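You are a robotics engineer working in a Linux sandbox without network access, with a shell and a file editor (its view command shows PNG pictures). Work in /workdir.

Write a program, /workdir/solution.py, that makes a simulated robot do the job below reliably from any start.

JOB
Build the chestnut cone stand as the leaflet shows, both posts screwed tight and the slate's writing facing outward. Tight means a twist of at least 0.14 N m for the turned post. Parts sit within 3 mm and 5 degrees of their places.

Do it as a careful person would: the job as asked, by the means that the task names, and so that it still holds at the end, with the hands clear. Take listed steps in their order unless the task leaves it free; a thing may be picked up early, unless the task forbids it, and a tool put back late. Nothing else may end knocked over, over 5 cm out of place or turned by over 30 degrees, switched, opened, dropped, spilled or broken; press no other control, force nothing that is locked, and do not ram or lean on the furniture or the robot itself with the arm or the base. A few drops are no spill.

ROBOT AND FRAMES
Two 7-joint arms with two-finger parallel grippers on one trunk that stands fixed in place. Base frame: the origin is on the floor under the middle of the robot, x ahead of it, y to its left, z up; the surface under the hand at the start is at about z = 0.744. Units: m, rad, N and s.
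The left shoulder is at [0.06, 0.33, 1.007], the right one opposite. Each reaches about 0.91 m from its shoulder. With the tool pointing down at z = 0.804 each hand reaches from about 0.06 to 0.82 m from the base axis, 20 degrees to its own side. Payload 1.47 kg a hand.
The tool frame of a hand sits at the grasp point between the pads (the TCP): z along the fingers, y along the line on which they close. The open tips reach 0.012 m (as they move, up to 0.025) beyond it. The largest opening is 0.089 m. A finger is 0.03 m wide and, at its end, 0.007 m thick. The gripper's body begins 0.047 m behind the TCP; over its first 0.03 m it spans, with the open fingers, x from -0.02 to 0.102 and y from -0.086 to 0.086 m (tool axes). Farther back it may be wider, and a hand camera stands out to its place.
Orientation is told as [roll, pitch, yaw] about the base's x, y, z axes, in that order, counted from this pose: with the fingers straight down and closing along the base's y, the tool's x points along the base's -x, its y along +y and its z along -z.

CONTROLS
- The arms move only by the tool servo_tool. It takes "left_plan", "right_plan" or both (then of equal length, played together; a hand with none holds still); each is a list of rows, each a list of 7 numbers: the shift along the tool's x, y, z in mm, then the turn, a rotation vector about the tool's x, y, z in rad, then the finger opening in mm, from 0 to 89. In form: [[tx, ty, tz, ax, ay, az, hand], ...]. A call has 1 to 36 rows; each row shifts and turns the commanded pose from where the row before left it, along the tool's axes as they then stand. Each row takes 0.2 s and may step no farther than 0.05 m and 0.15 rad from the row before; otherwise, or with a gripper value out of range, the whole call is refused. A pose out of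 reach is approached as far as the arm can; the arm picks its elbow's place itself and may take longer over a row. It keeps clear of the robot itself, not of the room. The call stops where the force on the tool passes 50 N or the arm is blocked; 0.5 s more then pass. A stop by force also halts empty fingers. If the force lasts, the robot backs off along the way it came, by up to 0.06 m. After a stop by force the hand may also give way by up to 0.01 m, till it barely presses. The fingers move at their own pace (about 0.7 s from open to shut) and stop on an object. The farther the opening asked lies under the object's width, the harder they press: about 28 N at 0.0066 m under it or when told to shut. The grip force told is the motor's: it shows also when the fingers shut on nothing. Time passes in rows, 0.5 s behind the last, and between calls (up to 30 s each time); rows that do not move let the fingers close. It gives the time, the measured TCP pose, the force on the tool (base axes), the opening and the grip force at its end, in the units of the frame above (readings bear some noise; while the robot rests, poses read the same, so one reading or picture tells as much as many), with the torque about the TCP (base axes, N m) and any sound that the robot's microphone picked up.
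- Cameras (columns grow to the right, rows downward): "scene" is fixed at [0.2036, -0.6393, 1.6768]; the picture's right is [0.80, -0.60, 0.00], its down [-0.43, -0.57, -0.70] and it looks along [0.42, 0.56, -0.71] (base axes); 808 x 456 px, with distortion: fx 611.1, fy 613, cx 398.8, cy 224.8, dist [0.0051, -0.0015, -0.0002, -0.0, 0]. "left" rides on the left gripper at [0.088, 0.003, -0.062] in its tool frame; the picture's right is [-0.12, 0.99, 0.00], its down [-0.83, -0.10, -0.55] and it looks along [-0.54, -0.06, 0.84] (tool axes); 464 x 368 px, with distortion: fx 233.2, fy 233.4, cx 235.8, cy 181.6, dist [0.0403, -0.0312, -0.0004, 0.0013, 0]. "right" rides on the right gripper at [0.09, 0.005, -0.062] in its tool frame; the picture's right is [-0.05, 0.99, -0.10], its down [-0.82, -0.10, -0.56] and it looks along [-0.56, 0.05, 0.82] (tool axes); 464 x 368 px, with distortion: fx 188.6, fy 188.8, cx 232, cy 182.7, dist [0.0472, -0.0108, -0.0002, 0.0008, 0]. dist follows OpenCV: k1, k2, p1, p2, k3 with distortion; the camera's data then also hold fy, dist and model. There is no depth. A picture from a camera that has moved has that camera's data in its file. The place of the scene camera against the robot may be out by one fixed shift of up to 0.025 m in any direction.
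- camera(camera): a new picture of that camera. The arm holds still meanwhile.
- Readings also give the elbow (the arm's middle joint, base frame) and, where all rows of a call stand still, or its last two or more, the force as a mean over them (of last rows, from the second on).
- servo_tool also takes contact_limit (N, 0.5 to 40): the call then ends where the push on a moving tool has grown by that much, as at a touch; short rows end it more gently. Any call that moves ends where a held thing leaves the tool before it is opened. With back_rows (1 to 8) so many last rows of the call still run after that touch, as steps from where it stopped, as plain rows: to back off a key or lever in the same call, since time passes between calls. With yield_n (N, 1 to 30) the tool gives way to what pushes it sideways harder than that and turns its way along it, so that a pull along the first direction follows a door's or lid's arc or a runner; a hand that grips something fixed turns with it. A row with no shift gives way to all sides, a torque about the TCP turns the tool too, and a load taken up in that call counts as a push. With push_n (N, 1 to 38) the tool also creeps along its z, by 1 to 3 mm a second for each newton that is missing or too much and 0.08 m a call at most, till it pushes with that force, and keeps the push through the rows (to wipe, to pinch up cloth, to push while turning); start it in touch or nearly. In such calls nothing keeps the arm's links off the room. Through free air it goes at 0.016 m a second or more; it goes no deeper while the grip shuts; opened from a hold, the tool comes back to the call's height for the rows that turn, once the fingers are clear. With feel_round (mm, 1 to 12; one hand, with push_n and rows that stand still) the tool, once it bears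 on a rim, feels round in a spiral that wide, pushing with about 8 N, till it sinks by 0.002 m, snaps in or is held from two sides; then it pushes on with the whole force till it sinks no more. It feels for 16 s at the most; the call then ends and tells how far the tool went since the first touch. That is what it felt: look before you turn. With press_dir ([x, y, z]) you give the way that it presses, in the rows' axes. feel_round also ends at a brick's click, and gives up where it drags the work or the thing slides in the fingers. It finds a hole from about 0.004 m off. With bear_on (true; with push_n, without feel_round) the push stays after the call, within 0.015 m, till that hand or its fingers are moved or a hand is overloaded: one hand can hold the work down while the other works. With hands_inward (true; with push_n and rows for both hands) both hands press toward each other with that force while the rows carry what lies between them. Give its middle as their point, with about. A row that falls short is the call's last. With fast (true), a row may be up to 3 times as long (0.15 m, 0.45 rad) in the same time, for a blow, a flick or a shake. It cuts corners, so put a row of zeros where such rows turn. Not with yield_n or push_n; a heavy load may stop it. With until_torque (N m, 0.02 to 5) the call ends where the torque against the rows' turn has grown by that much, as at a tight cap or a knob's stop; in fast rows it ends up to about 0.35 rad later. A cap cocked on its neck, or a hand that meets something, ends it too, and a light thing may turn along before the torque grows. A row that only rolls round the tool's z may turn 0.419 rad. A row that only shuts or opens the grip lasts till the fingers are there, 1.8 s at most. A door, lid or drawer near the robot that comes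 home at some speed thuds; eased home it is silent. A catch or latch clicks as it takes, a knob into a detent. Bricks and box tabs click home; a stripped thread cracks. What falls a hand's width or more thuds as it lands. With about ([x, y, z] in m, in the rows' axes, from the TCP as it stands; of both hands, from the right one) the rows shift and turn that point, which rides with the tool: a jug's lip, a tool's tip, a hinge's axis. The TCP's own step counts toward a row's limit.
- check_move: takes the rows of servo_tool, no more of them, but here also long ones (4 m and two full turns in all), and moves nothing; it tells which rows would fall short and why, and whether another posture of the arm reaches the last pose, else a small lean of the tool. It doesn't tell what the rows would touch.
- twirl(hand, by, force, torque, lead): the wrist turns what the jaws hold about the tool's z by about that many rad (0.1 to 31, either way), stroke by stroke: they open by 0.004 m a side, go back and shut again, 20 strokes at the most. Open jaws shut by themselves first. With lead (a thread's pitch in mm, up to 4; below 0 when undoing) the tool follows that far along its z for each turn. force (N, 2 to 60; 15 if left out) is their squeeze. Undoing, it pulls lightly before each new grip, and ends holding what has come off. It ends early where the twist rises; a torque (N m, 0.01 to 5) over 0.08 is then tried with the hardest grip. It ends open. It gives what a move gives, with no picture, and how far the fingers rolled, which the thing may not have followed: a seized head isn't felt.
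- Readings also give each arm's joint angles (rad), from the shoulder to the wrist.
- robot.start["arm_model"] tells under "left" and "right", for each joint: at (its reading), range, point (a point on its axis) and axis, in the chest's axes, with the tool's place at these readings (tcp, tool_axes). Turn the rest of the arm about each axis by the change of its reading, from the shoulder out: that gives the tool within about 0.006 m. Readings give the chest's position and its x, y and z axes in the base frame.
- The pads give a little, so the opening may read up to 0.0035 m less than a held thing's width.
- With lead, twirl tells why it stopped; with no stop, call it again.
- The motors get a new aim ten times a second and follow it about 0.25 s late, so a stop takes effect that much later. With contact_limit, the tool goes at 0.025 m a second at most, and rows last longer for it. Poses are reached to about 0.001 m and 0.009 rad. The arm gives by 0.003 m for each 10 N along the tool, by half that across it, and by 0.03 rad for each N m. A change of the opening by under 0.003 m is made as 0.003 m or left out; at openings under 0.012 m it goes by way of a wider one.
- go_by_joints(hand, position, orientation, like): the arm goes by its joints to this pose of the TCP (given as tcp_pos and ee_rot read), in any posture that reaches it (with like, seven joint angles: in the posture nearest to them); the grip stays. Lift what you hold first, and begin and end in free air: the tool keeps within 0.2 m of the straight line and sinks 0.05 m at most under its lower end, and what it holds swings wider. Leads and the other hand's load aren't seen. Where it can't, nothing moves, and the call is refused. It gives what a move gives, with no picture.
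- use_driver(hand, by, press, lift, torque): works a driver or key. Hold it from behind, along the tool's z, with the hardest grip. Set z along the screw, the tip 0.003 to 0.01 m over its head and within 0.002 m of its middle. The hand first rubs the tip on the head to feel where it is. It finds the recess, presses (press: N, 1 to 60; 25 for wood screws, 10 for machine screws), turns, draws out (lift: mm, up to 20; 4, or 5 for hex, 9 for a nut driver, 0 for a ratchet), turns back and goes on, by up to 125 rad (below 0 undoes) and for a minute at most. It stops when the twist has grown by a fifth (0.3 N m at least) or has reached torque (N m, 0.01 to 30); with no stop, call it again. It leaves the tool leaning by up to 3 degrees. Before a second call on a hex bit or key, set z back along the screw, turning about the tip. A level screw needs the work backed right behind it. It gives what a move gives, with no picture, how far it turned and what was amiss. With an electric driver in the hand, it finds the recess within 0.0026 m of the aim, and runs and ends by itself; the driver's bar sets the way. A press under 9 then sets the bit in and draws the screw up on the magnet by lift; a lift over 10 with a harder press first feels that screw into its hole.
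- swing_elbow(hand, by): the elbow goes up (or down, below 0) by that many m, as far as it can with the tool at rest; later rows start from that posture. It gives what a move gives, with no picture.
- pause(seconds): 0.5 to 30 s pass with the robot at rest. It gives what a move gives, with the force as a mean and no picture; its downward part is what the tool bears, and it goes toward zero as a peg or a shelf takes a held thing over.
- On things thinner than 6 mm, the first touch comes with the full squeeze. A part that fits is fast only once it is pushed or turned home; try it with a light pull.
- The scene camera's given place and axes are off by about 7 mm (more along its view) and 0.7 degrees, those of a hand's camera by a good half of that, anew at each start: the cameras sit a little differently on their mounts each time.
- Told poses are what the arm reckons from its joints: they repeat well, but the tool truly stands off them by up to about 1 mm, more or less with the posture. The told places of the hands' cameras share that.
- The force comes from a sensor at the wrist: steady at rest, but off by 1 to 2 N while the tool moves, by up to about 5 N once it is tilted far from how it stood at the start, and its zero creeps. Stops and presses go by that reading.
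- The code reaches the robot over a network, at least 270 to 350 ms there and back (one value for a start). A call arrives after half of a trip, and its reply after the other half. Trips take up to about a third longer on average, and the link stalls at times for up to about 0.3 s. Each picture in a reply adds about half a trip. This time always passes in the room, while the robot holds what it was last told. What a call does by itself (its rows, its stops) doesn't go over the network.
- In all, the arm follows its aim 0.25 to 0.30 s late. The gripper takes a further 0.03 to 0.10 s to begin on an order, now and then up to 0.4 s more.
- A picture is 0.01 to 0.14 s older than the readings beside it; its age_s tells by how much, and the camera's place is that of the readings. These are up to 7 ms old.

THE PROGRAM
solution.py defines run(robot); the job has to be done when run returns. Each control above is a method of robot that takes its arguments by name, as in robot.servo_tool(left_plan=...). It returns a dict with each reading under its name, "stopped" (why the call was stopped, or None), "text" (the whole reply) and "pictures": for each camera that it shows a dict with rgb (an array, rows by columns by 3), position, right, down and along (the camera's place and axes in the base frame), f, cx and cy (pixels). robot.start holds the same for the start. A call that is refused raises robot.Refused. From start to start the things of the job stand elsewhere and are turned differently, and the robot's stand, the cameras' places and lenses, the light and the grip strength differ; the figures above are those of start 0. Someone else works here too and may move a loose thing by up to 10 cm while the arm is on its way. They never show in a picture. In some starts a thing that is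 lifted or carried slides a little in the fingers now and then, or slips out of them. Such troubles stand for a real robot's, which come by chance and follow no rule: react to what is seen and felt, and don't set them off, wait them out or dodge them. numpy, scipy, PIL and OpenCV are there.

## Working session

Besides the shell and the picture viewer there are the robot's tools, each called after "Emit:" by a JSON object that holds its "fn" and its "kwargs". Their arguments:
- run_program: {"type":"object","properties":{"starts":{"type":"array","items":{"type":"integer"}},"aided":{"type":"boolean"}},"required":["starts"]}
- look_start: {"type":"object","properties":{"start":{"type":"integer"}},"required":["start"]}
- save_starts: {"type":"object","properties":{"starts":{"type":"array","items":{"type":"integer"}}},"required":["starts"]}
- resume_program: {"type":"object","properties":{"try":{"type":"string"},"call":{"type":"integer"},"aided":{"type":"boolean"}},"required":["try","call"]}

Start 0 reads:
clock: 0.0
left_tcp_pos: [0.4137, 0.2074, 1.0662]
left_ee_rot: [0.001, 0.0, 0.0]
left_wrist_force: [0.0, 0.0, 0.0]
left_torque: [0.0, 0.0, 0.0]
left_gripper_width: 0.0889
left_finger_force: 0.0
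left_joint angles: [1.244, -0.503, -0.71, 2.098, -0.323, 1.445, -2.501]
left_elbow: [0.058, 0.442, 1.283]
right_tcp_pos: [0.4627, -0.653, 1.0914]
right_ee_rot: [0.0, 0.0, 0.002]
right_wrist_force: [0.0, 0.0, 0.0]
right_torque: [0.0, 0.0, 0.0]
right_gripper_width: 0.0889
right_finger_force: 0.1
right_joint angles: [-0.227, 0.155, -0.503, 1.517, 0.075, 1.489, 2.412]
right_elbow: [0.143, -0.3752, 1.289]
chest position: [0.0, 0.0001, 1.0069]
chest axes: [[1.0, 0.0, 0.0], [0.0, 1.0, 0.0], [0.0, 0.0, 1.0]]
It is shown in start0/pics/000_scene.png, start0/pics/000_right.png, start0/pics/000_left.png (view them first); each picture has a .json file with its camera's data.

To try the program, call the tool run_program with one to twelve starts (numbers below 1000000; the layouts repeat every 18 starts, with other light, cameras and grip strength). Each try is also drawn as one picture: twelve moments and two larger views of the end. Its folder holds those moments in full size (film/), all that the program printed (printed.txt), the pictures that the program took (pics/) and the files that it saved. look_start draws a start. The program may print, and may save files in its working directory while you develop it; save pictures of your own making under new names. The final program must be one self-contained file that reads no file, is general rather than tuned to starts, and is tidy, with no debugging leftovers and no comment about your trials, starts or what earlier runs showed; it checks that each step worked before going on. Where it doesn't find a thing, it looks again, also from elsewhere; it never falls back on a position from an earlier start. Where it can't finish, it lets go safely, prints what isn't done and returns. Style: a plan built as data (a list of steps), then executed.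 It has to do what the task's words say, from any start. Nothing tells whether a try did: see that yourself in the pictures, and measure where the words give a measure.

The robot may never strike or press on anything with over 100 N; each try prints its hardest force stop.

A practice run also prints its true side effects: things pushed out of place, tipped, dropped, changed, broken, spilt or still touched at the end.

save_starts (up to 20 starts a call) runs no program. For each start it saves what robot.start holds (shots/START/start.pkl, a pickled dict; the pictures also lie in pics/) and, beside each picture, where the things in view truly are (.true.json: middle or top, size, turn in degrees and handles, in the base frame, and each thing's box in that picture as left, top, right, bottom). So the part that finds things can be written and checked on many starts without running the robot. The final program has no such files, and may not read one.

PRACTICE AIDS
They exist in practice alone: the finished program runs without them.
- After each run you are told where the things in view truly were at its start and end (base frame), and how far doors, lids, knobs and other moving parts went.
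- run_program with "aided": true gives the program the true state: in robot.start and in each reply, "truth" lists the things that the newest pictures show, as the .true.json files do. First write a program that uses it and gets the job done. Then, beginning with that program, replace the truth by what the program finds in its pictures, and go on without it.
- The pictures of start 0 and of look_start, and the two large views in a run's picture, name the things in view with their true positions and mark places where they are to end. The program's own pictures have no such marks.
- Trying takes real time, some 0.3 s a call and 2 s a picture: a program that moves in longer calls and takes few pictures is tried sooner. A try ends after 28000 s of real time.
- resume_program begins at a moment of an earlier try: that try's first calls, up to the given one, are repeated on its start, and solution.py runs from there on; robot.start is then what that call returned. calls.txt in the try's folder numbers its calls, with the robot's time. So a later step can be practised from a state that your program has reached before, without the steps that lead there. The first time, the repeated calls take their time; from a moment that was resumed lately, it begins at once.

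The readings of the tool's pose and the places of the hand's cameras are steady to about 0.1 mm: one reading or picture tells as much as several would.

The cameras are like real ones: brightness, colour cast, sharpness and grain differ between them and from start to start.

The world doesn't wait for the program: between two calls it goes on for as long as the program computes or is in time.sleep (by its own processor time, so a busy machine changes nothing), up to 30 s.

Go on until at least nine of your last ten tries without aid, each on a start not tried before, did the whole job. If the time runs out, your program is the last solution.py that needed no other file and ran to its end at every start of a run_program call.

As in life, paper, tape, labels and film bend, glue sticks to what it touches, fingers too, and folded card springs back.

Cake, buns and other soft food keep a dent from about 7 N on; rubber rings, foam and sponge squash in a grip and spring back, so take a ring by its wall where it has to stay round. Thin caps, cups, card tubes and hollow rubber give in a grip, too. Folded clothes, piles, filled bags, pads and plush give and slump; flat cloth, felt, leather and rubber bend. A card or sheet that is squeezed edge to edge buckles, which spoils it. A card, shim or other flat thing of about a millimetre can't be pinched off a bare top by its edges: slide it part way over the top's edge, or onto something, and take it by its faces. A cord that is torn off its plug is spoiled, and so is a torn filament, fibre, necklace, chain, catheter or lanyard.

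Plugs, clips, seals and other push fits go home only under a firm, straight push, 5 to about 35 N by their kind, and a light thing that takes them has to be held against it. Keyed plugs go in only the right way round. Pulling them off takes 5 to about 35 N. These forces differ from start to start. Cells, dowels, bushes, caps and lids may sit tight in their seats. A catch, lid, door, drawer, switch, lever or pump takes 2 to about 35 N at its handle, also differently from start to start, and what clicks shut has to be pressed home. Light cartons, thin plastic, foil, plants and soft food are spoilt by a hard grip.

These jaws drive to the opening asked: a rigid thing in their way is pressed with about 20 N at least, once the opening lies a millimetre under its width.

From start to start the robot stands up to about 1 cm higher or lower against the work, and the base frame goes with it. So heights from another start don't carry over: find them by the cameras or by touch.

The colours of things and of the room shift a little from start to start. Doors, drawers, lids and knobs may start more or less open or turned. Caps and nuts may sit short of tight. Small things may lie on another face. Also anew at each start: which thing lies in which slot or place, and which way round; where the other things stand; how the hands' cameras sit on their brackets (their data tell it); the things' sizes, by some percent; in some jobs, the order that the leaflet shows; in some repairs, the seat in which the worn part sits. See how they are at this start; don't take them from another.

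```bash
cd /workdir; ls -laR . | head -50; cat start0/pics/*.json; nproc; free -g; python3 -V
```

```text
.:
total 16
drwxr-xr-x  4 agent agent 4096 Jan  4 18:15 .
drwxr-xr-x 22 root  root  4096 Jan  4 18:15 ..
drwxr-xr-x  2 agent agent 4096 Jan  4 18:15 pics
drwxr-xr-x  3 agent agent 4096 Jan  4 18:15 start0

./pics:
total 8
drwxr-xr-x 2 agent agent 4096 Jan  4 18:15 .
drwxr-xr-x 4 agent agent 4096 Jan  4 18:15 ..

./start0:
total 12
drwxr-xr-x 3 agent agent 4096 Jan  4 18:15 .
drwxr-xr-x 4 agent agent 4096 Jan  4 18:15 ..
drwxr-xr-x 2 agent agent 4096 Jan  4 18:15 pics

./start0/pics:
total 1052
drwxr-xr-x 2 agent agent   4096 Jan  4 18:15 .
drwxr-xr-x 3 agent agent   4096 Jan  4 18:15 ..
-rw-r--r-- 1 agent agent    277 Jan  1  1970 000_left.json
-rw-r--r-- 1 agent agent 265185 Jan  1  1970 000_left.png
-rw-r--r-- 1 agent agent    277 Jan  1  1970 000_right.json
-rw-r--r-- 1 agent agent 262043 Jan  1  1970 000_right.png
-rw-r--r-- 1 agent agent    276 Jan  1  1970 000_scene.json
-rw-r--r-- 1 agent agent 525168 Jan  1  1970 000_scene.png
{"position": [0.3252, 0.2101, 1.1264], "right": [0.1153, 0.9933, 0.0003], "down": [0.8311, -0.0965, 0.5476], "along": [0.544, -0.0629, -0.8367], "f": 233.2, "cx": 235.8, "cy": 181.6, "fy": 233.4, "dist": [0.0403, -0.0312, -0.0004, 0.0013, 0], "model": "radial", "age_s": 0.017}{"position": [0.3724, -0.6489, 1.1529], "right": [0.0479, 0.994, 0.0979], "down": [0.8248, -0.0946, 0.5574], "along": [0.5633, 0.0541, -0.8244], "f": 188.6, "cx": 232.0, "cy": 182.7, "fy": 188.8, "dist": [0.0472, -0.0108, -0.0002, 0.0008, 0], "model": "radial", "age_s": 0.043}{"position": [0.2036, -0.6393, 1.6768], "right": [0.8013, -0.5983, 0.0], "down": [-0.4269, -0.5717, -0.7007], "along": [0.4192, 0.5614, -0.7135], "f": 611.1, "cx": 398.8, "cy": 224.8, "fy": 613.0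, "dist": [0.0051, -0.0015, -0.0002, -0.0, 0], "model": "radial", "age_s": 0.077}2
               total        used        free      shared  buff/cache   available
Mem:               3           0           3           0           0           3
Swap:              0           0           0
Python 3.13.15
```

View /workdir/start0/pics/000_scene.png

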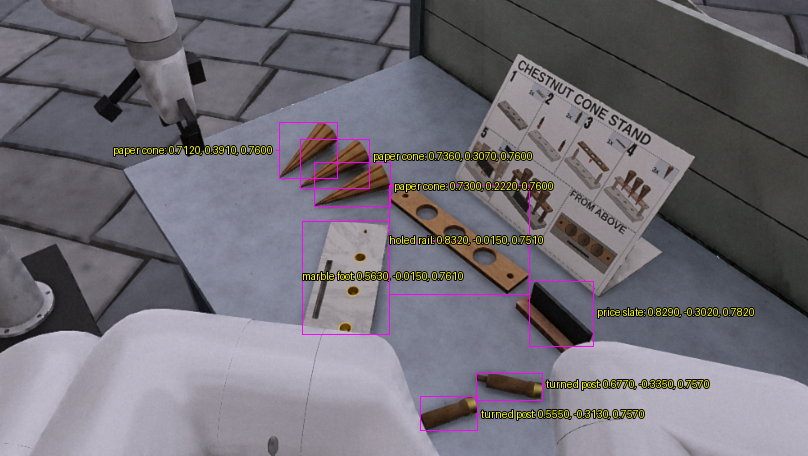

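View /workdir/start0/pics/000_left.png

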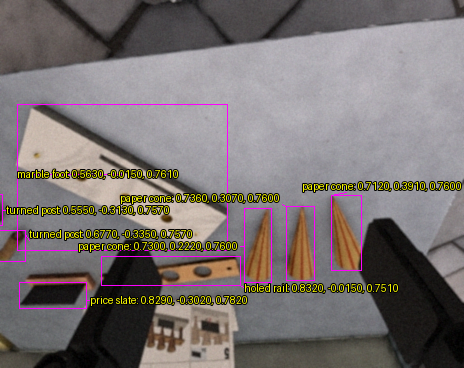

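View /workdir/start0/pics/000_right.png

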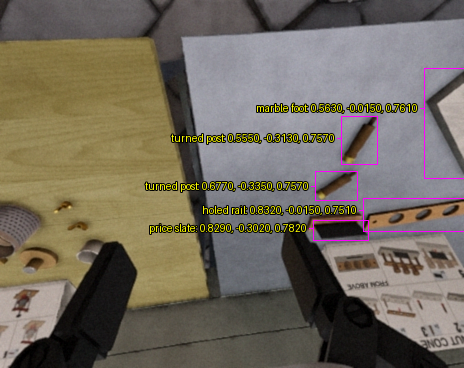

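Emit:
{"fn": "save_starts", "kwargs": {"starts": [0,1,2,3,4,5,6,7,8,9,10,11,12,13,14,15,16,17]}}

```text
shots/0: start.pkl, pics/000_scene.true.json, pics/000_right.true.json, pics/000_left.true.json
shots/1: start.pkl, pics/000_scene.true.json, pics/000_right.true.json, pics/000_left.true.json
shots/2: start.pkl, pics/000_scene.true.json, pics/000_right.true.json, pics/000_left.true.json
shots/3: start.pkl, pics/000_scene.true.json, pics/000_right.true.json, pics/000_left.true.json
shots/4: start.pkl, pics/000_scene.true.json, pics/000_right.true.json, pics/000_left.true.json
shots/5: start.pkl, pics/000_scene.true.json, pics/000_right.true.json, pics/000_left.true.json
shots/6: start.pkl, pics/000_scene.true.json, pics/000_right.true.json, pics/000_left.true.json
shots/7: start.pkl, pics/000_scene.true.json, pics/000_right.true.json, pics/000_left.true.json
shots/8: start.pkl, pics/000_scene.true.json, pics/000_right.true.json, pics/000_left.true.json
shots/9: start.pkl, pics/000_scene.true.json, pics/000_right.true.json, pics/000_left.true.json
shots/10: start.pkl, pics/000_scene.true.json, pics/000_right.true.json, pics/000_left.true.json
shots/11: start.pkl, pics/000_scene.true.json, pics/000_right.true.json, pics/000_left.true.json
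shots/12: start.pkl, pics/000_scene.true.json, pics/000_right.true.json, pics/000_left.true.json
shots/13: start.pkl, pics/000_scene.true.json, pics/000_right.true.json, pics/000_left.true.json
shots/14: start.pkl, pics/000_scene.true.json, pics/000_right.true.json, pics/000_left.true.json
shots/15: start.pkl, pics/000_scene.true.json, pics/000_right.true.json, pics/000_left.true.json
shots/16: start.pkl, pics/000_scene.true.json, pics/000_right.true.json, pics/000_left.true.json
shots/17: start.pkl, pics/000_scene.true.json, pics/000_right.true.json, pics/000_left.true.json
```

```bash
cd /workdir; ls shots/0 shots/0/pics; cat shots/0/pics/000_scene.true.json; echo; python3 -c "
import pickle
d=pickle.load(open('shots/0/start.pkl','rb'))
for k,v in d.items():
    if k=='pictures':
        for c,p in v.items():
            print(c,{a:(b if a!='rgb' else b.shape) for a,b in p.items()})
    else: print(k,':',v)
"; pip list 2>/dev/null
```

```text
shots/0:
pics
start.pkl

shots/0/pics:
000_left.json
000_left.png
000_left.true.json
000_right.json
000_right.png
000_right.true.json
000_scene.json
000_scene.png
000_scene.true.json
{"time_s": 0.0, "things": [{"name": "marble foot", "centre": [0.563, -0.015, 0.761], "size": [0.358, 0.121, 0.034], "yaw": -133.0, "tilt": 0, "foot_top_z": [0.744, 0.778], "box": [302, 221, 389, 334]}, {"name": "holed rail", "centre": [0.832, -0.015, 0.751], "size": [0.347, 0.061, 0.013], "yaw": 95.0, "tilt": 0, "foot_top_z": [0.744, 0.757], "box": [389, 185, 529, 294]}, {"name": "paper cone", "centre": [0.73, 0.222, 0.76], "size": [0.061, 0.061, 0.168], "yaw": 78.0, "tilt": 80, "foot_top_z": [0.716, 0.804], "box": [314, 162, 390, 206]}, {"name": "paper cone", "centre": [0.736, 0.307, 0.76], "size": [0.061, 0.061, 0.168], "yaw": 88.0, "tilt": 80, "foot_top_z":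 [0.716, 0.804], "box": [300, 139, 369, 188]}, {"name": "paper cone", "centre": [0.712, 0.391, 0.76], "size": [0.061, 0.061, 0.168], "yaw": 106.0, "tilt": 80, "foot_top_z": [0.716, 0.804], "box": [279, 122, 337, 178]}, {"name": "price slate", "centre": [0.829, -0.302, 0.782], "size": [0.137, 0.007, 0.063], "yaw": 88.0, "tilt": 0, "foot_top_z": [0.75, 0.814], "box": [529, 281, 593, 346]}, {"name": "turned post", "centre": [0.677, -0.335, 0.757], "size": [0.027, 0.027, 0.108], "yaw": 129.0, "tilt": 91, "foot_top_z": [0.743, 0.772], "box": [476, 373, 542, 400]}, {"name": "turned post", "centre": [0.555, -0.313, 0.757], "size": [0.027, 0.027, 0.108], "yaw": 163.0, "tilt": 91, "foot_top_z": [0.743, 0.772], "box": [420, 396, 477, 430]}]}
stopped : None
text : clock: 0.0
left_tcp_pos: [0.4137, 0.2074, 1.0662]
left_ee_rot: [0.001, 0.0, 0.0]
left_wrist_force: [0.0, 0.0, 0.0]
left_torque: [0.0, 0.0, 0.0]
left_gripper_width: 0.0889
left_finger_force: 0.0
left_joint angles: [1.244, -0.503, -0.71, 2.098, -0.323, 1.445, -2.501]
left_elbow: [0.058, 0.442, 1.283]
right_tcp_pos: [0.4627, -0.653, 1.0914]
right_ee_rot: [0.0, 0.0, 0.002]
right_wrist_force: [0.0, 0.0, 0.0]
right_torque: [0.0, 0.0, 0.0]
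right_gripper_width: 0.0889
right_finger_force: 0.1
right_joint angles: [-0.227, 0.155, -0.503, 1.517, 0.075, 1.489, 2.412]
right_elbow: [0.143, -0.3752, 1.289]
chest position: [0.0, 0.0001, 1.0069]
chest axes: [[1.0, 0.0, 0.0], [0.0, 1.0, 0.0], [0.0, 0.0, 1.0]]
clock : 0.0
left_tcp_pos : [0.4137, 0.2074, 1.0662]
left_ee_rot : [0.001, 0.0, 0.0]
left_wrist_force : [0.0, 0.0, 0.0]
left_torque : [0.0, 0.0, 0.0]
left_gripper_width : 0.0889
left_finger_force : 0.0
left_joint angles : [1.244, -0.503, -0.71, 2.098, -0.323, 1.445, -2.501]
left_elbow : [0.058, 0.442, 1.283]
right_tcp_pos : [0.4627, -0.653, 1.0914]
right_ee_rot : [0.0, 0.0, 0.002]
right_wrist_force : [0.0, 0.0, 0.0]
right_torque : [0.0, 0.0, 0.0]
right_gripper_width : 0.0889
right_finger_force : 0.1
right_joint angles : [-0.227, 0.155, -0.503, 1.517, 0.075, 1.489, 2.412]
right_elbow : [0.143, -0.3752, 1.289]
chest position : [0.0, 0.0001, 1.0069]
chest axes : [[1.0, 0.0, 0.0], [0.0, 1.0, 0.0], [0.0, 0.0, 1.0]]
scene {'position': array([ 0.2036, -0.6393,  1.6768]), 'right': array([ 0.8013, -0.5983,  0.    ]), 'down': array([-0.4269, -0.5717, -0.7007]), 'along': array([ 0.4192,  0.5614, -0.7135]), 'f': 611.1, 'cx': 398.8, 'cy': 224.8, 'fy': 613.0, 'dist': array([ 0.0051, -0.0015, -0.0002, -0.    ,  0.    ]), 'model': 'radial', 'age_s': 0.077, 'rgb': (456, 808, 3)}
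right {'position': array([ 0.3724, -0.6489,  1.1529]), 'right': array([0.0479, 0.994 , 0.0979]), 'down': array([ 0.8248, -0.0946,  0.5574]), 'along': array([ 0.5633,  0.0541, -0.8244]), 'f': 188.6, 'cx': 232.0, 'cy': 182.7, 'fy': 188.8, 'dist': array([ 0.0472, -0.0108, -0.0002,  0.0008,  0.    ]), 'model': 'radial', 'age_s': 0.043, 'rgb': (368, 464, 3)}
left {'position': array([0.3252, 0.2101, 1.1264]), 'right': array([1.153e-01, 9.933e-01, 3.000e-04]), 'down': array([ 0.8311, -0.0965,  0.5476]), 'along': array([ 0.544 , -0.0629, -0.8367]), 'f': 233.2, 'cx': 235.8, 'cy': 181.6, 'fy': 233.4, 'dist': array([ 0.0403, -0.0312, -0.0004,  0.0013,  0.    ]), 'model': 'radial', 'age_s': 0.017, 'rgb': (368, 464, 3)}
arm_model : {'left': {'at': [1.24459, -0.50318, -0.71035, 2.09841, -0.32254, 1.44548, -2.50106], 'range': [[-3.05433, 3.05433], [-2.02458, 2.05949], [-3.05433, 3.05433], [-0.05236, 3.15905], [-3.05433, 3.05433], [-1.65806, 3.10669], [-3.05433, 3.05433]], 'point': [[0.06, 0.33, 0.0], [0.06, 0.33, 0.0], [0.0147, 0.4638, 0.2567], [0.0583, 0.4418, 0.2759], [0.3528, 0.2529, 0.3059], [0.3528, 0.2529, 0.3059], [0.4137, 0.2074, 0.2089]], 'axis': [[0.0, 0.0, -1.0], [0.9472, 0.3205, 0.0], [0.1545, -0.4567, -0.8761], [0.535, 0.7841, -0.3144], [-0.7954, 0.593, 0.1253], [0.5977, 0.8017, 0.0], [0.0002, -0.0002, 1.0]], 'slides': [False, False, False, False, False, False, False], 'tcp': [0.4137, 0.2075, 0.0591], 'tool_axes': [[-1.0, 0.0002, 0.0002], [0.0002, 1.0, 0.0002], [-0.0002, 0.0002, -1.0]]}, 'right': {'at': [-0.22619, 0.15568, -0.50213, 1.51652, 0.07505, 1.48824, 2.41135], 'range': [[-3.05433, 3.05433], [-2.02458, 2.05949], [-3.05433, 3.05433], [-0.05236, 3.15905], [-3.05433, 3.05433], [-1.65806, 3.10669], [-3.05433, 3.05433]], 'point': [[0.06, -0.33, 0.0], [0.06, -0.33, 0.0],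 [0.1043, -0.3402, 0.2895], [0.1429, -0.375, 0.2823], [0.406, -0.6024, 0.3312], [0.406, -0.6024, 0.3312], [0.4627, -0.653, 0.2342]], 'axis': [[0.0, 0.0, 1.0], [0.2242, 0.9745, 0.0], [0.1512, -0.0348, 0.9879], [0.6599, 0.7476, -0.0747], [0.7431, -0.6641, -0.0822], [0.6664, 0.7456, 0.0], [0.0003, -0.0002, -1.0]], 'slides': [False, False, False, False, False, False, False], 'tcp': [0.4628, -0.6531, 0.0844], 'tool_axes': [[-1.0, -0.0009, -0.0003], [-0.0009, 1.0, -0.0002], [0.0003, -0.0002, -1.0]]}}
```

```bash
cd /workdir; python3 -c "
import json,glob
for s in range(18):
    seen={}
    for c in ['scene','left','right']:
        for t in json.load(open(f'shots/{s}/pics/000_{c}.true.json'))['things']:
            seen.setdefault((t['name'],tuple(t['centre'])),(t,[]))[1].append(c[0])
    print('start',s)
    for k,(t,c) in sorted(seen.items()):
        print('  ',t['name'],t['centre'],t['size'],t['yaw'],t['tilt'],t['foot_top_z'],''.join(c), {a:b for a,b in t.items() if a not in ('name','centre','size','yaw','tilt','foot_top_z','box')} or '')
"
python3 -c "
import cv2,numpy as np
print(cv2.__version__)
import scipy; print(scipy.__version__)
for k in range(3):
    ims=[cv2.imread(f'shots/{s}/pics/000_scene.png') for s in range(6*k,6*k+6)]
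    cv2.imwrite(f'pics/m{k}.png',np.vstack([np.hstack(ims[i:i+2]) for i in (0,2,4)]))
"
```

```text
start 0
   holed rail [0.832, -0.015, 0.751] [0.347, 0.061, 0.013] 95.0 0 [0.744, 0.757] slr 
   marble foot [0.563, -0.015, 0.761] [0.358, 0.121, 0.034] -133.0 0 [0.744, 0.778] slr 
   paper cone [0.712, 0.391, 0.76] [0.061, 0.061, 0.168] 106.0 80 [0.716, 0.804] slr 
   paper cone [0.73, 0.222, 0.76] [0.061, 0.061, 0.168] 78.0 80 [0.716, 0.804] slr 
   paper cone [0.736, 0.307, 0.76] [0.061, 0.061, 0.168] 88.0 80 [0.716, 0.804] slr 
   price slate [0.829, -0.302, 0.782] [0.137, 0.007, 0.063] 88.0 0 [0.75, 0.814] slr 
   turned post [0.555, -0.313, 0.757] [0.027, 0.027, 0.108] 163.0 91 [0.743, 0.772] slr 
   turned post [0.677, -0.335, 0.757] [0.027, 0.027, 0.108] 129.0 91 [0.743, 0.772] slr 
start 1
   holed rail [0.748, 0.066, 0.737] [0.305, 0.054, 0.011] -80.0 0 [0.731, 0.742] slr 
   marble foot [0.476, 0.117, 0.746] [0.314, 0.106, 0.03] -27.0 0 [0.731, 0.761] slr 
   paper cone [0.635, 0.388, 0.745] [0.054, 0.054, 0.148] 100.0 80 [0.707, 0.784] slr 
   paper cone [0.641, 0.295, 0.745] [0.054, 0.054, 0.148] 114.0 80 [0.707, 0.784] slr 
   paper cone [0.74, -0.289, 0.745] [0.054, 0.054, 0.148] -165.0 80 [0.707, 0.784] slr 
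   price slate [0.619, 0.492, 0.764] [0.12, 0.006, 0.055] 2.0 0 [0.737, 0.792] slr 
   turned post [0.484, -0.177, 0.743] [0.024, 0.024, 0.095] -137.0 91 [0.73, 0.755] slr 
   turned post [0.54, -0.067, 0.743] [0.024, 0.024, 0.095] 53.0 91 [0.73, 0.755] slr 
start 2
   holed rail [0.88, -0.106, 0.739] [0.346, 0.061, 0.013] 78.0 0 [0.733, 0.745] slr 
   marble foot [0.594, 0.085, 0.75] [0.357, 0.121, 0.034] -10.0 0 [0.733, 0.766] slr 
   paper cone [0.686, 0.433, 0.749] [0.061, 0.061, 0.168] 87.0 80 [0.705, 0.793] slr 
   paper cone [0.71, 0.371, 0.749] [0.061, 0.061, 0.168] 73.0 80 [0.705, 0.793] slr 
   paper cone [0.724, 0.271, 0.749] [0.061, 0.061, 0.168] 83.0 80 [0.705, 0.793] slr 
   price slate [0.747, -0.347, 0.771] [0.136, 0.007, 0.063] 114.0 0 [0.739, 0.802] slr 
   turned post [0.502, -0.284, 0.746] [0.027, 0.027, 0.108] -5.0 91 [0.731, 0.76] slr 
   turned post [0.717, -0.093, 0.746] [0.027, 0.027, 0.108] -44.0 91 [0.731, 0.76] slr 
start 3
   holed rail [0.797, -0.119, 0.741] [0.308, 0.054, 0.011] 87.0 0 [0.735, 0.746] slr 
   marble foot [0.546, -0.049, 0.75] [0.317, 0.107, 0.03] -138.0 0 [0.735, 0.765] slr 
   paper cone [0.684, 0.2, 0.749] [0.054, 0.054, 0.149] 108.0 80 [0.71, 0.788] slr 
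   paper cone [0.697, 0.3, 0.749] [0.054, 0.054, 0.149] -82.0 80 [0.71, 0.788] slr 
   paper cone [0.701, -0.367, 0.749] [0.054, 0.054, 0.149] 153.0 80 [0.71, 0.788] slr 
   price slate [0.713, 0.396, 0.769] [0.121, 0.007, 0.056] -175.0 0 [0.741, 0.797] slr 
   turned post [0.546, -0.5, 0.747] [0.024, 0.024, 0.096] 97.0 91 [0.734, 0.76] slr 
   turned post [0.559, -0.292, 0.747] [0.024, 0.024, 0.096] 133.0 91 [0.734, 0.76] slr 
start 4
   holed rail [0.824, -0.154, 0.737] [0.313, 0.055, 0.011] 71.0 0 [0.731, 0.743] slr 
   marble foot [0.594, 0.032, 0.747] [0.323, 0.109, 0.03] 163.0 0 [0.731, 0.762] slr 
   paper cone [0.686, -0.468, 0.746] [0.055, 0.055, 0.152] -17.0 80 [0.706, 0.786] slr 
   paper cone [0.715, 0.228, 0.746] [0.055, 0.055, 0.152] 87.0 80 [0.706, 0.786] slr 
   paper cone [0.715, 0.293, 0.746] [0.055, 0.055, 0.152] 93.0 80 [0.706, 0.786] slr 
   price slate [0.716, 0.142, 0.766] [0.123, 0.007, 0.057] 166.0 0 [0.737, 0.794] slr 
   slate holder [0.716, 0.142, 0.739] [0.142, 0.047, 0.015] -14.0 0 [0.731, 0.747] slr 
   turned post [0.615, -0.178, 0.743] [0.025, 0.025, 0.098] 131.0 91 [0.73, 0.756] slr 
   turned post [0.702, -0.118, 0.743] [0.025, 0.025, 0.098] 9.0 91 [0.73, 0.756] slr 
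start 5
   holed rail [0.836, 0.041, 0.751] [0.315, 0.055, 0.011] 83.0 0 [0.745, 0.756] slr 
   marble foot [0.617, 0.105, 0.76] [0.324, 0.11, 0.031] -63.0 0 [0.745, 0.776] slr 
   paper cone [0.679, 0.32, 0.76] [0.055, 0.055, 0.153] 78.0 80 [0.72, 0.799] slr 
   paper cone [0.686, 0.521, 0.76] [0.055, 0.055, 0.153] 83.0 80 [0.72, 0.799] slr 
   paper cone [0.765, -0.289, 0.76] [0.055, 0.055, 0.153] 11.0 80 [0.72, 0.799] slr 
   price slate [0.69, 0.39, 0.779] [0.124, 0.007, 0.057] -176.0 0 [0.751, 0.808] slr 
   slate holder [0.69, 0.39, 0.753] [0.143, 0.048, 0.015] 4.0 0 [0.745, 0.76] slr 
   turned post [0.597, -0.248, 0.757] [0.025, 0.025, 0.098] -87.0 91 [0.744, 0.77] slr 
   turned post [0.864, -0.181, 0.757] [0.025, 0.025, 0.098] 51.0 91 [0.744, 0.77] slr 
start 6
   holed rail [0.751, -0.117, 0.75] [0.329, 0.058, 0.012] 76.0 0 [0.744, 0.756] slr 
   marble foot [0.595, -0.037, 0.76] [0.339, 0.115, 0.032] 52.0 0 [0.744, 0.776] slr 
   paper cone [0.699, 0.279, 0.759] [0.058, 0.058, 0.16] 88.0 80 [0.717, 0.801] slr 
   paper cone [0.721, 0.373, 0.759] [0.058, 0.058, 0.16] 95.0 80 [0.717, 0.801] slr 
   paper cone [0.729, 0.195, 0.759] [0.058, 0.058, 0.16] 94.0 80 [0.717, 0.801] slr 
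   price slate [0.809, -0.38, 0.78] [0.13, 0.007, 0.06] 113.0 0 [0.75, 0.809] slr 
   turned post [0.546, -0.356, 0.756] [0.026, 0.026, 0.103] -64.0 91 [0.742, 0.77] slr 
   turned post [0.683, -0.367, 0.756] [0.026, 0.026, 0.103] 179.0 91 [0.742, 0.77] slr 
start 7
   holed rail [0.856, 0.087, 0.75] [0.328, 0.058, 0.012] -91.0 0 [0.744, 0.756] slr 
   marble foot [0.685, -0.004, 0.76] [0.338, 0.114, 0.032] -78.0 0 [0.744, 0.776] slr 
   paper cone [0.67, 0.38, 0.76] [0.058, 0.058, 0.159] 95.0 80 [0.718, 0.801] slr 
   paper cone [0.672, 0.493, 0.76] [0.058, 0.058, 0.159] 82.0 80 [0.718, 0.801] slr 
   paper cone [0.676, 0.288, 0.76] [0.058, 0.058, 0.159] 101.0 80 [0.718, 0.801] slr 
   price slate [0.856, -0.176, 0.78] [0.129, 0.007, 0.06] 96.0 0 [0.75, 0.81] slr 
   turned post [0.566, -0.349, 0.757] [0.026, 0.026, 0.103] -71.0 91 [0.743, 0.77] slr 
   turned post [0.612, -0.222, 0.757] [0.026, 0.026, 0.103] -170.0 91 [0.743, 0.77] slr 
start 8
   holed rail [0.731, -0.021, 0.745] [0.329, 0.058, 0.012] 90.0 0 [0.739, 0.751] slr 
   marble foot [0.496, -0.111, 0.755] [0.339, 0.115, 0.032] -170.0 0 [0.739, 0.771] slr 
   paper cone [0.654, -0.32, 0.754] [0.058, 0.058, 0.159] 5.0 80 [0.712, 0.796] slr 
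   paper cone [0.688, 0.302, 0.754] [0.058, 0.058, 0.159] 72.0 80 [0.712, 0.796] slr 
   paper cone [0.708, 0.38, 0.754] [0.058, 0.058, 0.159] -87.0 80 [0.712, 0.796] slr 
   price slate [0.712, 0.223, 0.775] [0.13, 0.007, 0.06] -25.0 0 [0.745, 0.805] slr 
   turned post [0.483, -0.441, 0.751] [0.026, 0.026, 0.103] 82.0 91 [0.738, 0.765] slr 
   turned post [0.484, -0.316, 0.751] [0.026, 0.026, 0.103] -179.0 91 [0.738, 0.765] slr 
start 9
   holed rail [0.834, -0.059, 0.752] [0.336, 0.059, 0.012] -73.0 0 [0.746, 0.759] slr 
   marble foot [0.534, -0.006, 0.763] [0.347, 0.117, 0.033] 168.0 0 [0.746, 0.779] slr 
   paper cone [0.663, 0.242, 0.762] [0.059, 0.059, 0.163] 81.0 80 [0.719, 0.805] slr 
   paper cone [0.682, 0.402, 0.762] [0.059, 0.059, 0.163] 99.0 80 [0.719, 0.805] slr 
   paper cone [0.81, -0.351, 0.762] [0.059, 0.059, 0.163] 155.0 80 [0.719, 0.805] slr 
   price slate [0.688, 0.328, 0.783] [0.133, 0.007, 0.061] -7.0 0 [0.752, 0.814] slr 
   slate holder [0.688, 0.328, 0.754] [0.153, 0.051, 0.016] 173.0 0 [0.746, 0.763] slr 
   turned post [0.657, -0.259, 0.759] [0.027, 0.027, 0.105] -73.0 91 [0.745, 0.773] slr 
   turned post [0.691, -0.392, 0.759] [0.027, 0.027, 0.105] -166.0 91 [0.745, 0.773] slr 
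start 10
   holed rail [0.865, -0.075, 0.743] [0.356, 0.063, 0.013] -92.0 0 [0.736, 0.749] slr 
   marble foot [0.573, -0.018, 0.754] [0.367, 0.124, 0.034] -10.0 0 [0.736, 0.771] slr 
   paper cone [0.715, 0.264, 0.753] [0.062, 0.062, 0.172] 89.0 80 [0.708, 0.798] slr 
   paper cone [0.717, 0.336, 0.753] [0.062, 0.062, 0.172] 110.0 80 [0.708, 0.798] slr 
   paper cone [0.725, 0.17, 0.753] [0.062, 0.062, 0.172] 87.0 80 [0.708, 0.798] slr 
   price slate [0.83, -0.44, 0.775] [0.14, 0.008, 0.065] 101.0 0 [0.743, 0.808] slr 
   turned post [0.555, -0.26, 0.75] [0.028, 0.028, 0.111] -41.0 91 [0.735, 0.765] slr 
   turned post [0.673, -0.251, 0.75] [0.028, 0.028, 0.111] -179.0 91 [0.735, 0.765] slr 
start 11
   holed rail [0.818, -0.08, 0.74] [0.344, 0.06, 0.013] -95.0 0 [0.734, 0.746] slr 
   marble foot [0.704, -0.045, 0.75] [0.354, 0.12, 0.033] -93.0 0 [0.734, 0.767] slr 
   paper cone [0.705, 0.219, 0.75] [0.06, 0.06, 0.167] 78.0 80 [0.706, 0.793] slr 
   paper cone [0.711, 0.307, 0.75] [0.06, 0.06, 0.167] 87.0 80 [0.706, 0.793] slr 
   paper cone [0.713, -0.395, 0.75] [0.06, 0.06, 0.167] -172.0 80 [0.706, 0.793] slr 
   price slate [0.734, 0.379, 0.771] [0.135, 0.007, 0.063] 3.0 0 [0.74, 0.802] slr 
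   turned post [0.523, -0.128, 0.747] [0.027, 0.027, 0.107] 133.0 91 [0.732, 0.761] slr 
   turned post [0.608, 0.046, 0.747] [0.027, 0.027, 0.107] 79.0 91 [0.732, 0.761] slr 
start 12
   holed rail [0.819, -0.147, 0.747] [0.347, 0.061, 0.013] 84.0 0 [0.741, 0.754] slr 
   marble foot [0.566, -0.109, 0.758] [0.357, 0.121, 0.034] 149.0 0 [0.741, 0.775] slr 
   paper cone [0.669, 0.082, 0.757] [0.061, 0.061, 0.168] 90.0 80 [0.713, 0.801] slr 
   paper cone [0.69, 0.198, 0.757] [0.061, 0.061, 0.168] 101.0 80 [0.713, 0.801] slr 
   paper cone [0.691, 0.288, 0.757] [0.061, 0.061, 0.168] 105.0 80 [0.713, 0.801] slr 
   price slate [0.698, -0.511, 0.779] [0.137, 0.007, 0.063] 104.0 0 [0.747, 0.811] slr 
   turned post [0.464, -0.521, 0.754] [0.027, 0.027, 0.108] 28.0 91 [0.74, 0.769] slr 
   turned post [0.584, -0.389, 0.754] [0.027, 0.027, 0.108] -4.0 91 [0.74, 0.769] slr 
start 13
   holed rail [0.847, 0.164, 0.75] [0.308, 0.054, 0.011] 91.0 0 [0.744, 0.755] slr 
   marble foot [0.643, 0.058, 0.759] [0.317, 0.107, 0.03] 37.0 0 [0.744, 0.774] slr 
   paper cone [0.687, 0.445, 0.758] [0.054, 0.054, 0.149] 102.0 80 [0.719, 0.797] slr 
   paper cone [0.697, 0.35, 0.758] [0.054, 0.054, 0.149] 96.0 80 [0.719, 0.797] slr 
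   paper cone [0.702, 0.271, 0.758] [0.054, 0.054, 0.149] 103.0 80 [0.719, 0.797] slr 
   price slate [0.831, -0.299, 0.778] [0.121, 0.007, 0.056] 101.0 0 [0.75, 0.806] slr 
   turned post [0.653, -0.228, 0.756] [0.024, 0.024, 0.096] -162.0 91 [0.743, 0.769] slr 
   turned post [0.759, -0.306, 0.756] [0.024, 0.024, 0.096] 91.0 91 [0.743, 0.769] slr 
start 14
   holed rail [0.864, -0.049, 0.748] [0.351, 0.062, 0.013] -93.0 0 [0.741, 0.754] slr 
   marble foot [0.585, -0.015, 0.758] [0.361, 0.122, 0.034] -20.0 0 [0.741, 0.775] slr 
   paper cone [0.636, 0.43, 0.757] [0.062, 0.062, 0.17] 110.0 80 [0.713, 0.802] slr 
   paper cone [0.657, 0.321, 0.757] [0.062, 0.062, 0.17] 84.0 80 [0.713, 0.802] slr 
   paper cone [0.67, 0.229, 0.757] [0.062, 0.062, 0.17] 89.0 80 [0.713, 0.802] slr 
   price slate [0.772, -0.327, 0.78] [0.138, 0.007, 0.064] 97.0 0 [0.748, 0.811] slr 
   turned post [0.521, -0.319, 0.755] [0.028, 0.028, 0.109] 66.0 91 [0.74, 0.769] slr 
   turned post [0.659, -0.278, 0.755] [0.028, 0.028, 0.109] 107.0 91 [0.74, 0.769] slr 
start 15
   holed rail [0.833, -0.051, 0.745] [0.321, 0.057, 0.012] 98.0 0 [0.739, 0.751] slr 
   marble foot [0.613, -0.022, 0.755] [0.331, 0.112, 0.031] -39.0 0 [0.739, 0.77] slr 
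   paper cone [0.695, 0.202, 0.754] [0.056, 0.056, 0.156] 90.0 80 [0.713, 0.795] slr 
   paper cone [0.707, 0.385, 0.754] [0.056, 0.056, 0.156] 79.0 80 [0.713, 0.795] slr 
   paper cone [0.717, 0.272, 0.754] [0.056, 0.056, 0.156] 103.0 80 [0.713, 0.795] slr 
   price slate [0.848, -0.361, 0.774] [0.127, 0.007, 0.058] 93.0 0 [0.745, 0.803] slr 
   turned post [0.475, -0.296, 0.751] [0.025, 0.025, 0.1] 51.0 91 [0.738, 0.765] slr 
   turned post [0.656, -0.287, 0.751] [0.025, 0.025, 0.1] 165.0 91 [0.738, 0.765] slr 
start 16
   holed rail [0.867, -0.076, 0.754] [0.34, 0.06, 0.012] -103.0 0 [0.748, 0.76] slr 
   marble foot [0.561, -0.006, 0.764] [0.351, 0.119, 0.033] 153.0 0 [0.748, 0.781] slr 
   paper cone [0.674, 0.4, 0.764] [0.06, 0.06, 0.165] 112.0 80 [0.72, 0.807] slr 
   paper cone [0.712, 0.183, 0.764] [0.06, 0.06, 0.165] 107.0 80 [0.72, 0.807] slr 
   paper cone [0.9, -0.354, 0.764] [0.06, 0.06, 0.165] 180.0 80 [0.72, 0.807] slr 
   price slate [0.691, 0.29, 0.785] [0.134, 0.007, 0.062] 7.0 0 [0.754, 0.816] slr 
   slate holder [0.691, 0.29, 0.756] [0.155, 0.052, 0.017] -173.0 0 [0.748, 0.764] slr 
   turned post [0.594, -0.266, 0.761] [0.027, 0.027, 0.106] -160.0 91 [0.747, 0.775] slr 
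   turned post [0.682, -0.26, 0.761] [0.027, 0.027, 0.106] 90.0 91 [0.747, 0.775] slr 
start 17
   holed rail [0.847, -0.148, 0.751] [0.321, 0.056, 0.012] -110.0 0 [0.745, 0.757] slr 
   marble foot [0.582, -0.099, 0.761] [0.33, 0.112, 0.031] -128.0 0 [0.745, 0.776] slr 
   paper cone [0.706, 0.223, 0.76] [0.056, 0.056, 0.156] 102.0 80 [0.719, 0.801] slr 
   paper cone [0.707, 0.152, 0.76] [0.056, 0.056, 0.156] 99.0 80 [0.719, 0.801] slr 
   paper cone [0.725, 0.337, 0.76] [0.056, 0.056, 0.156] 89.0 80 [0.719, 0.801] slr 
   price slate [0.865, -0.399, 0.78] [0.126, 0.007, 0.058] 64.0 0 [0.751, 0.809] slr 
   turned post [0.489, -0.353, 0.757] [0.025, 0.025, 0.1] 132.0 91 [0.744, 0.771] slr 
   turned post [0.715, -0.384, 0.757] [0.025, 0.025, 0.1] 100.0 91 [0.744, 0.771] slr 
4.12.0
1.16.1
```

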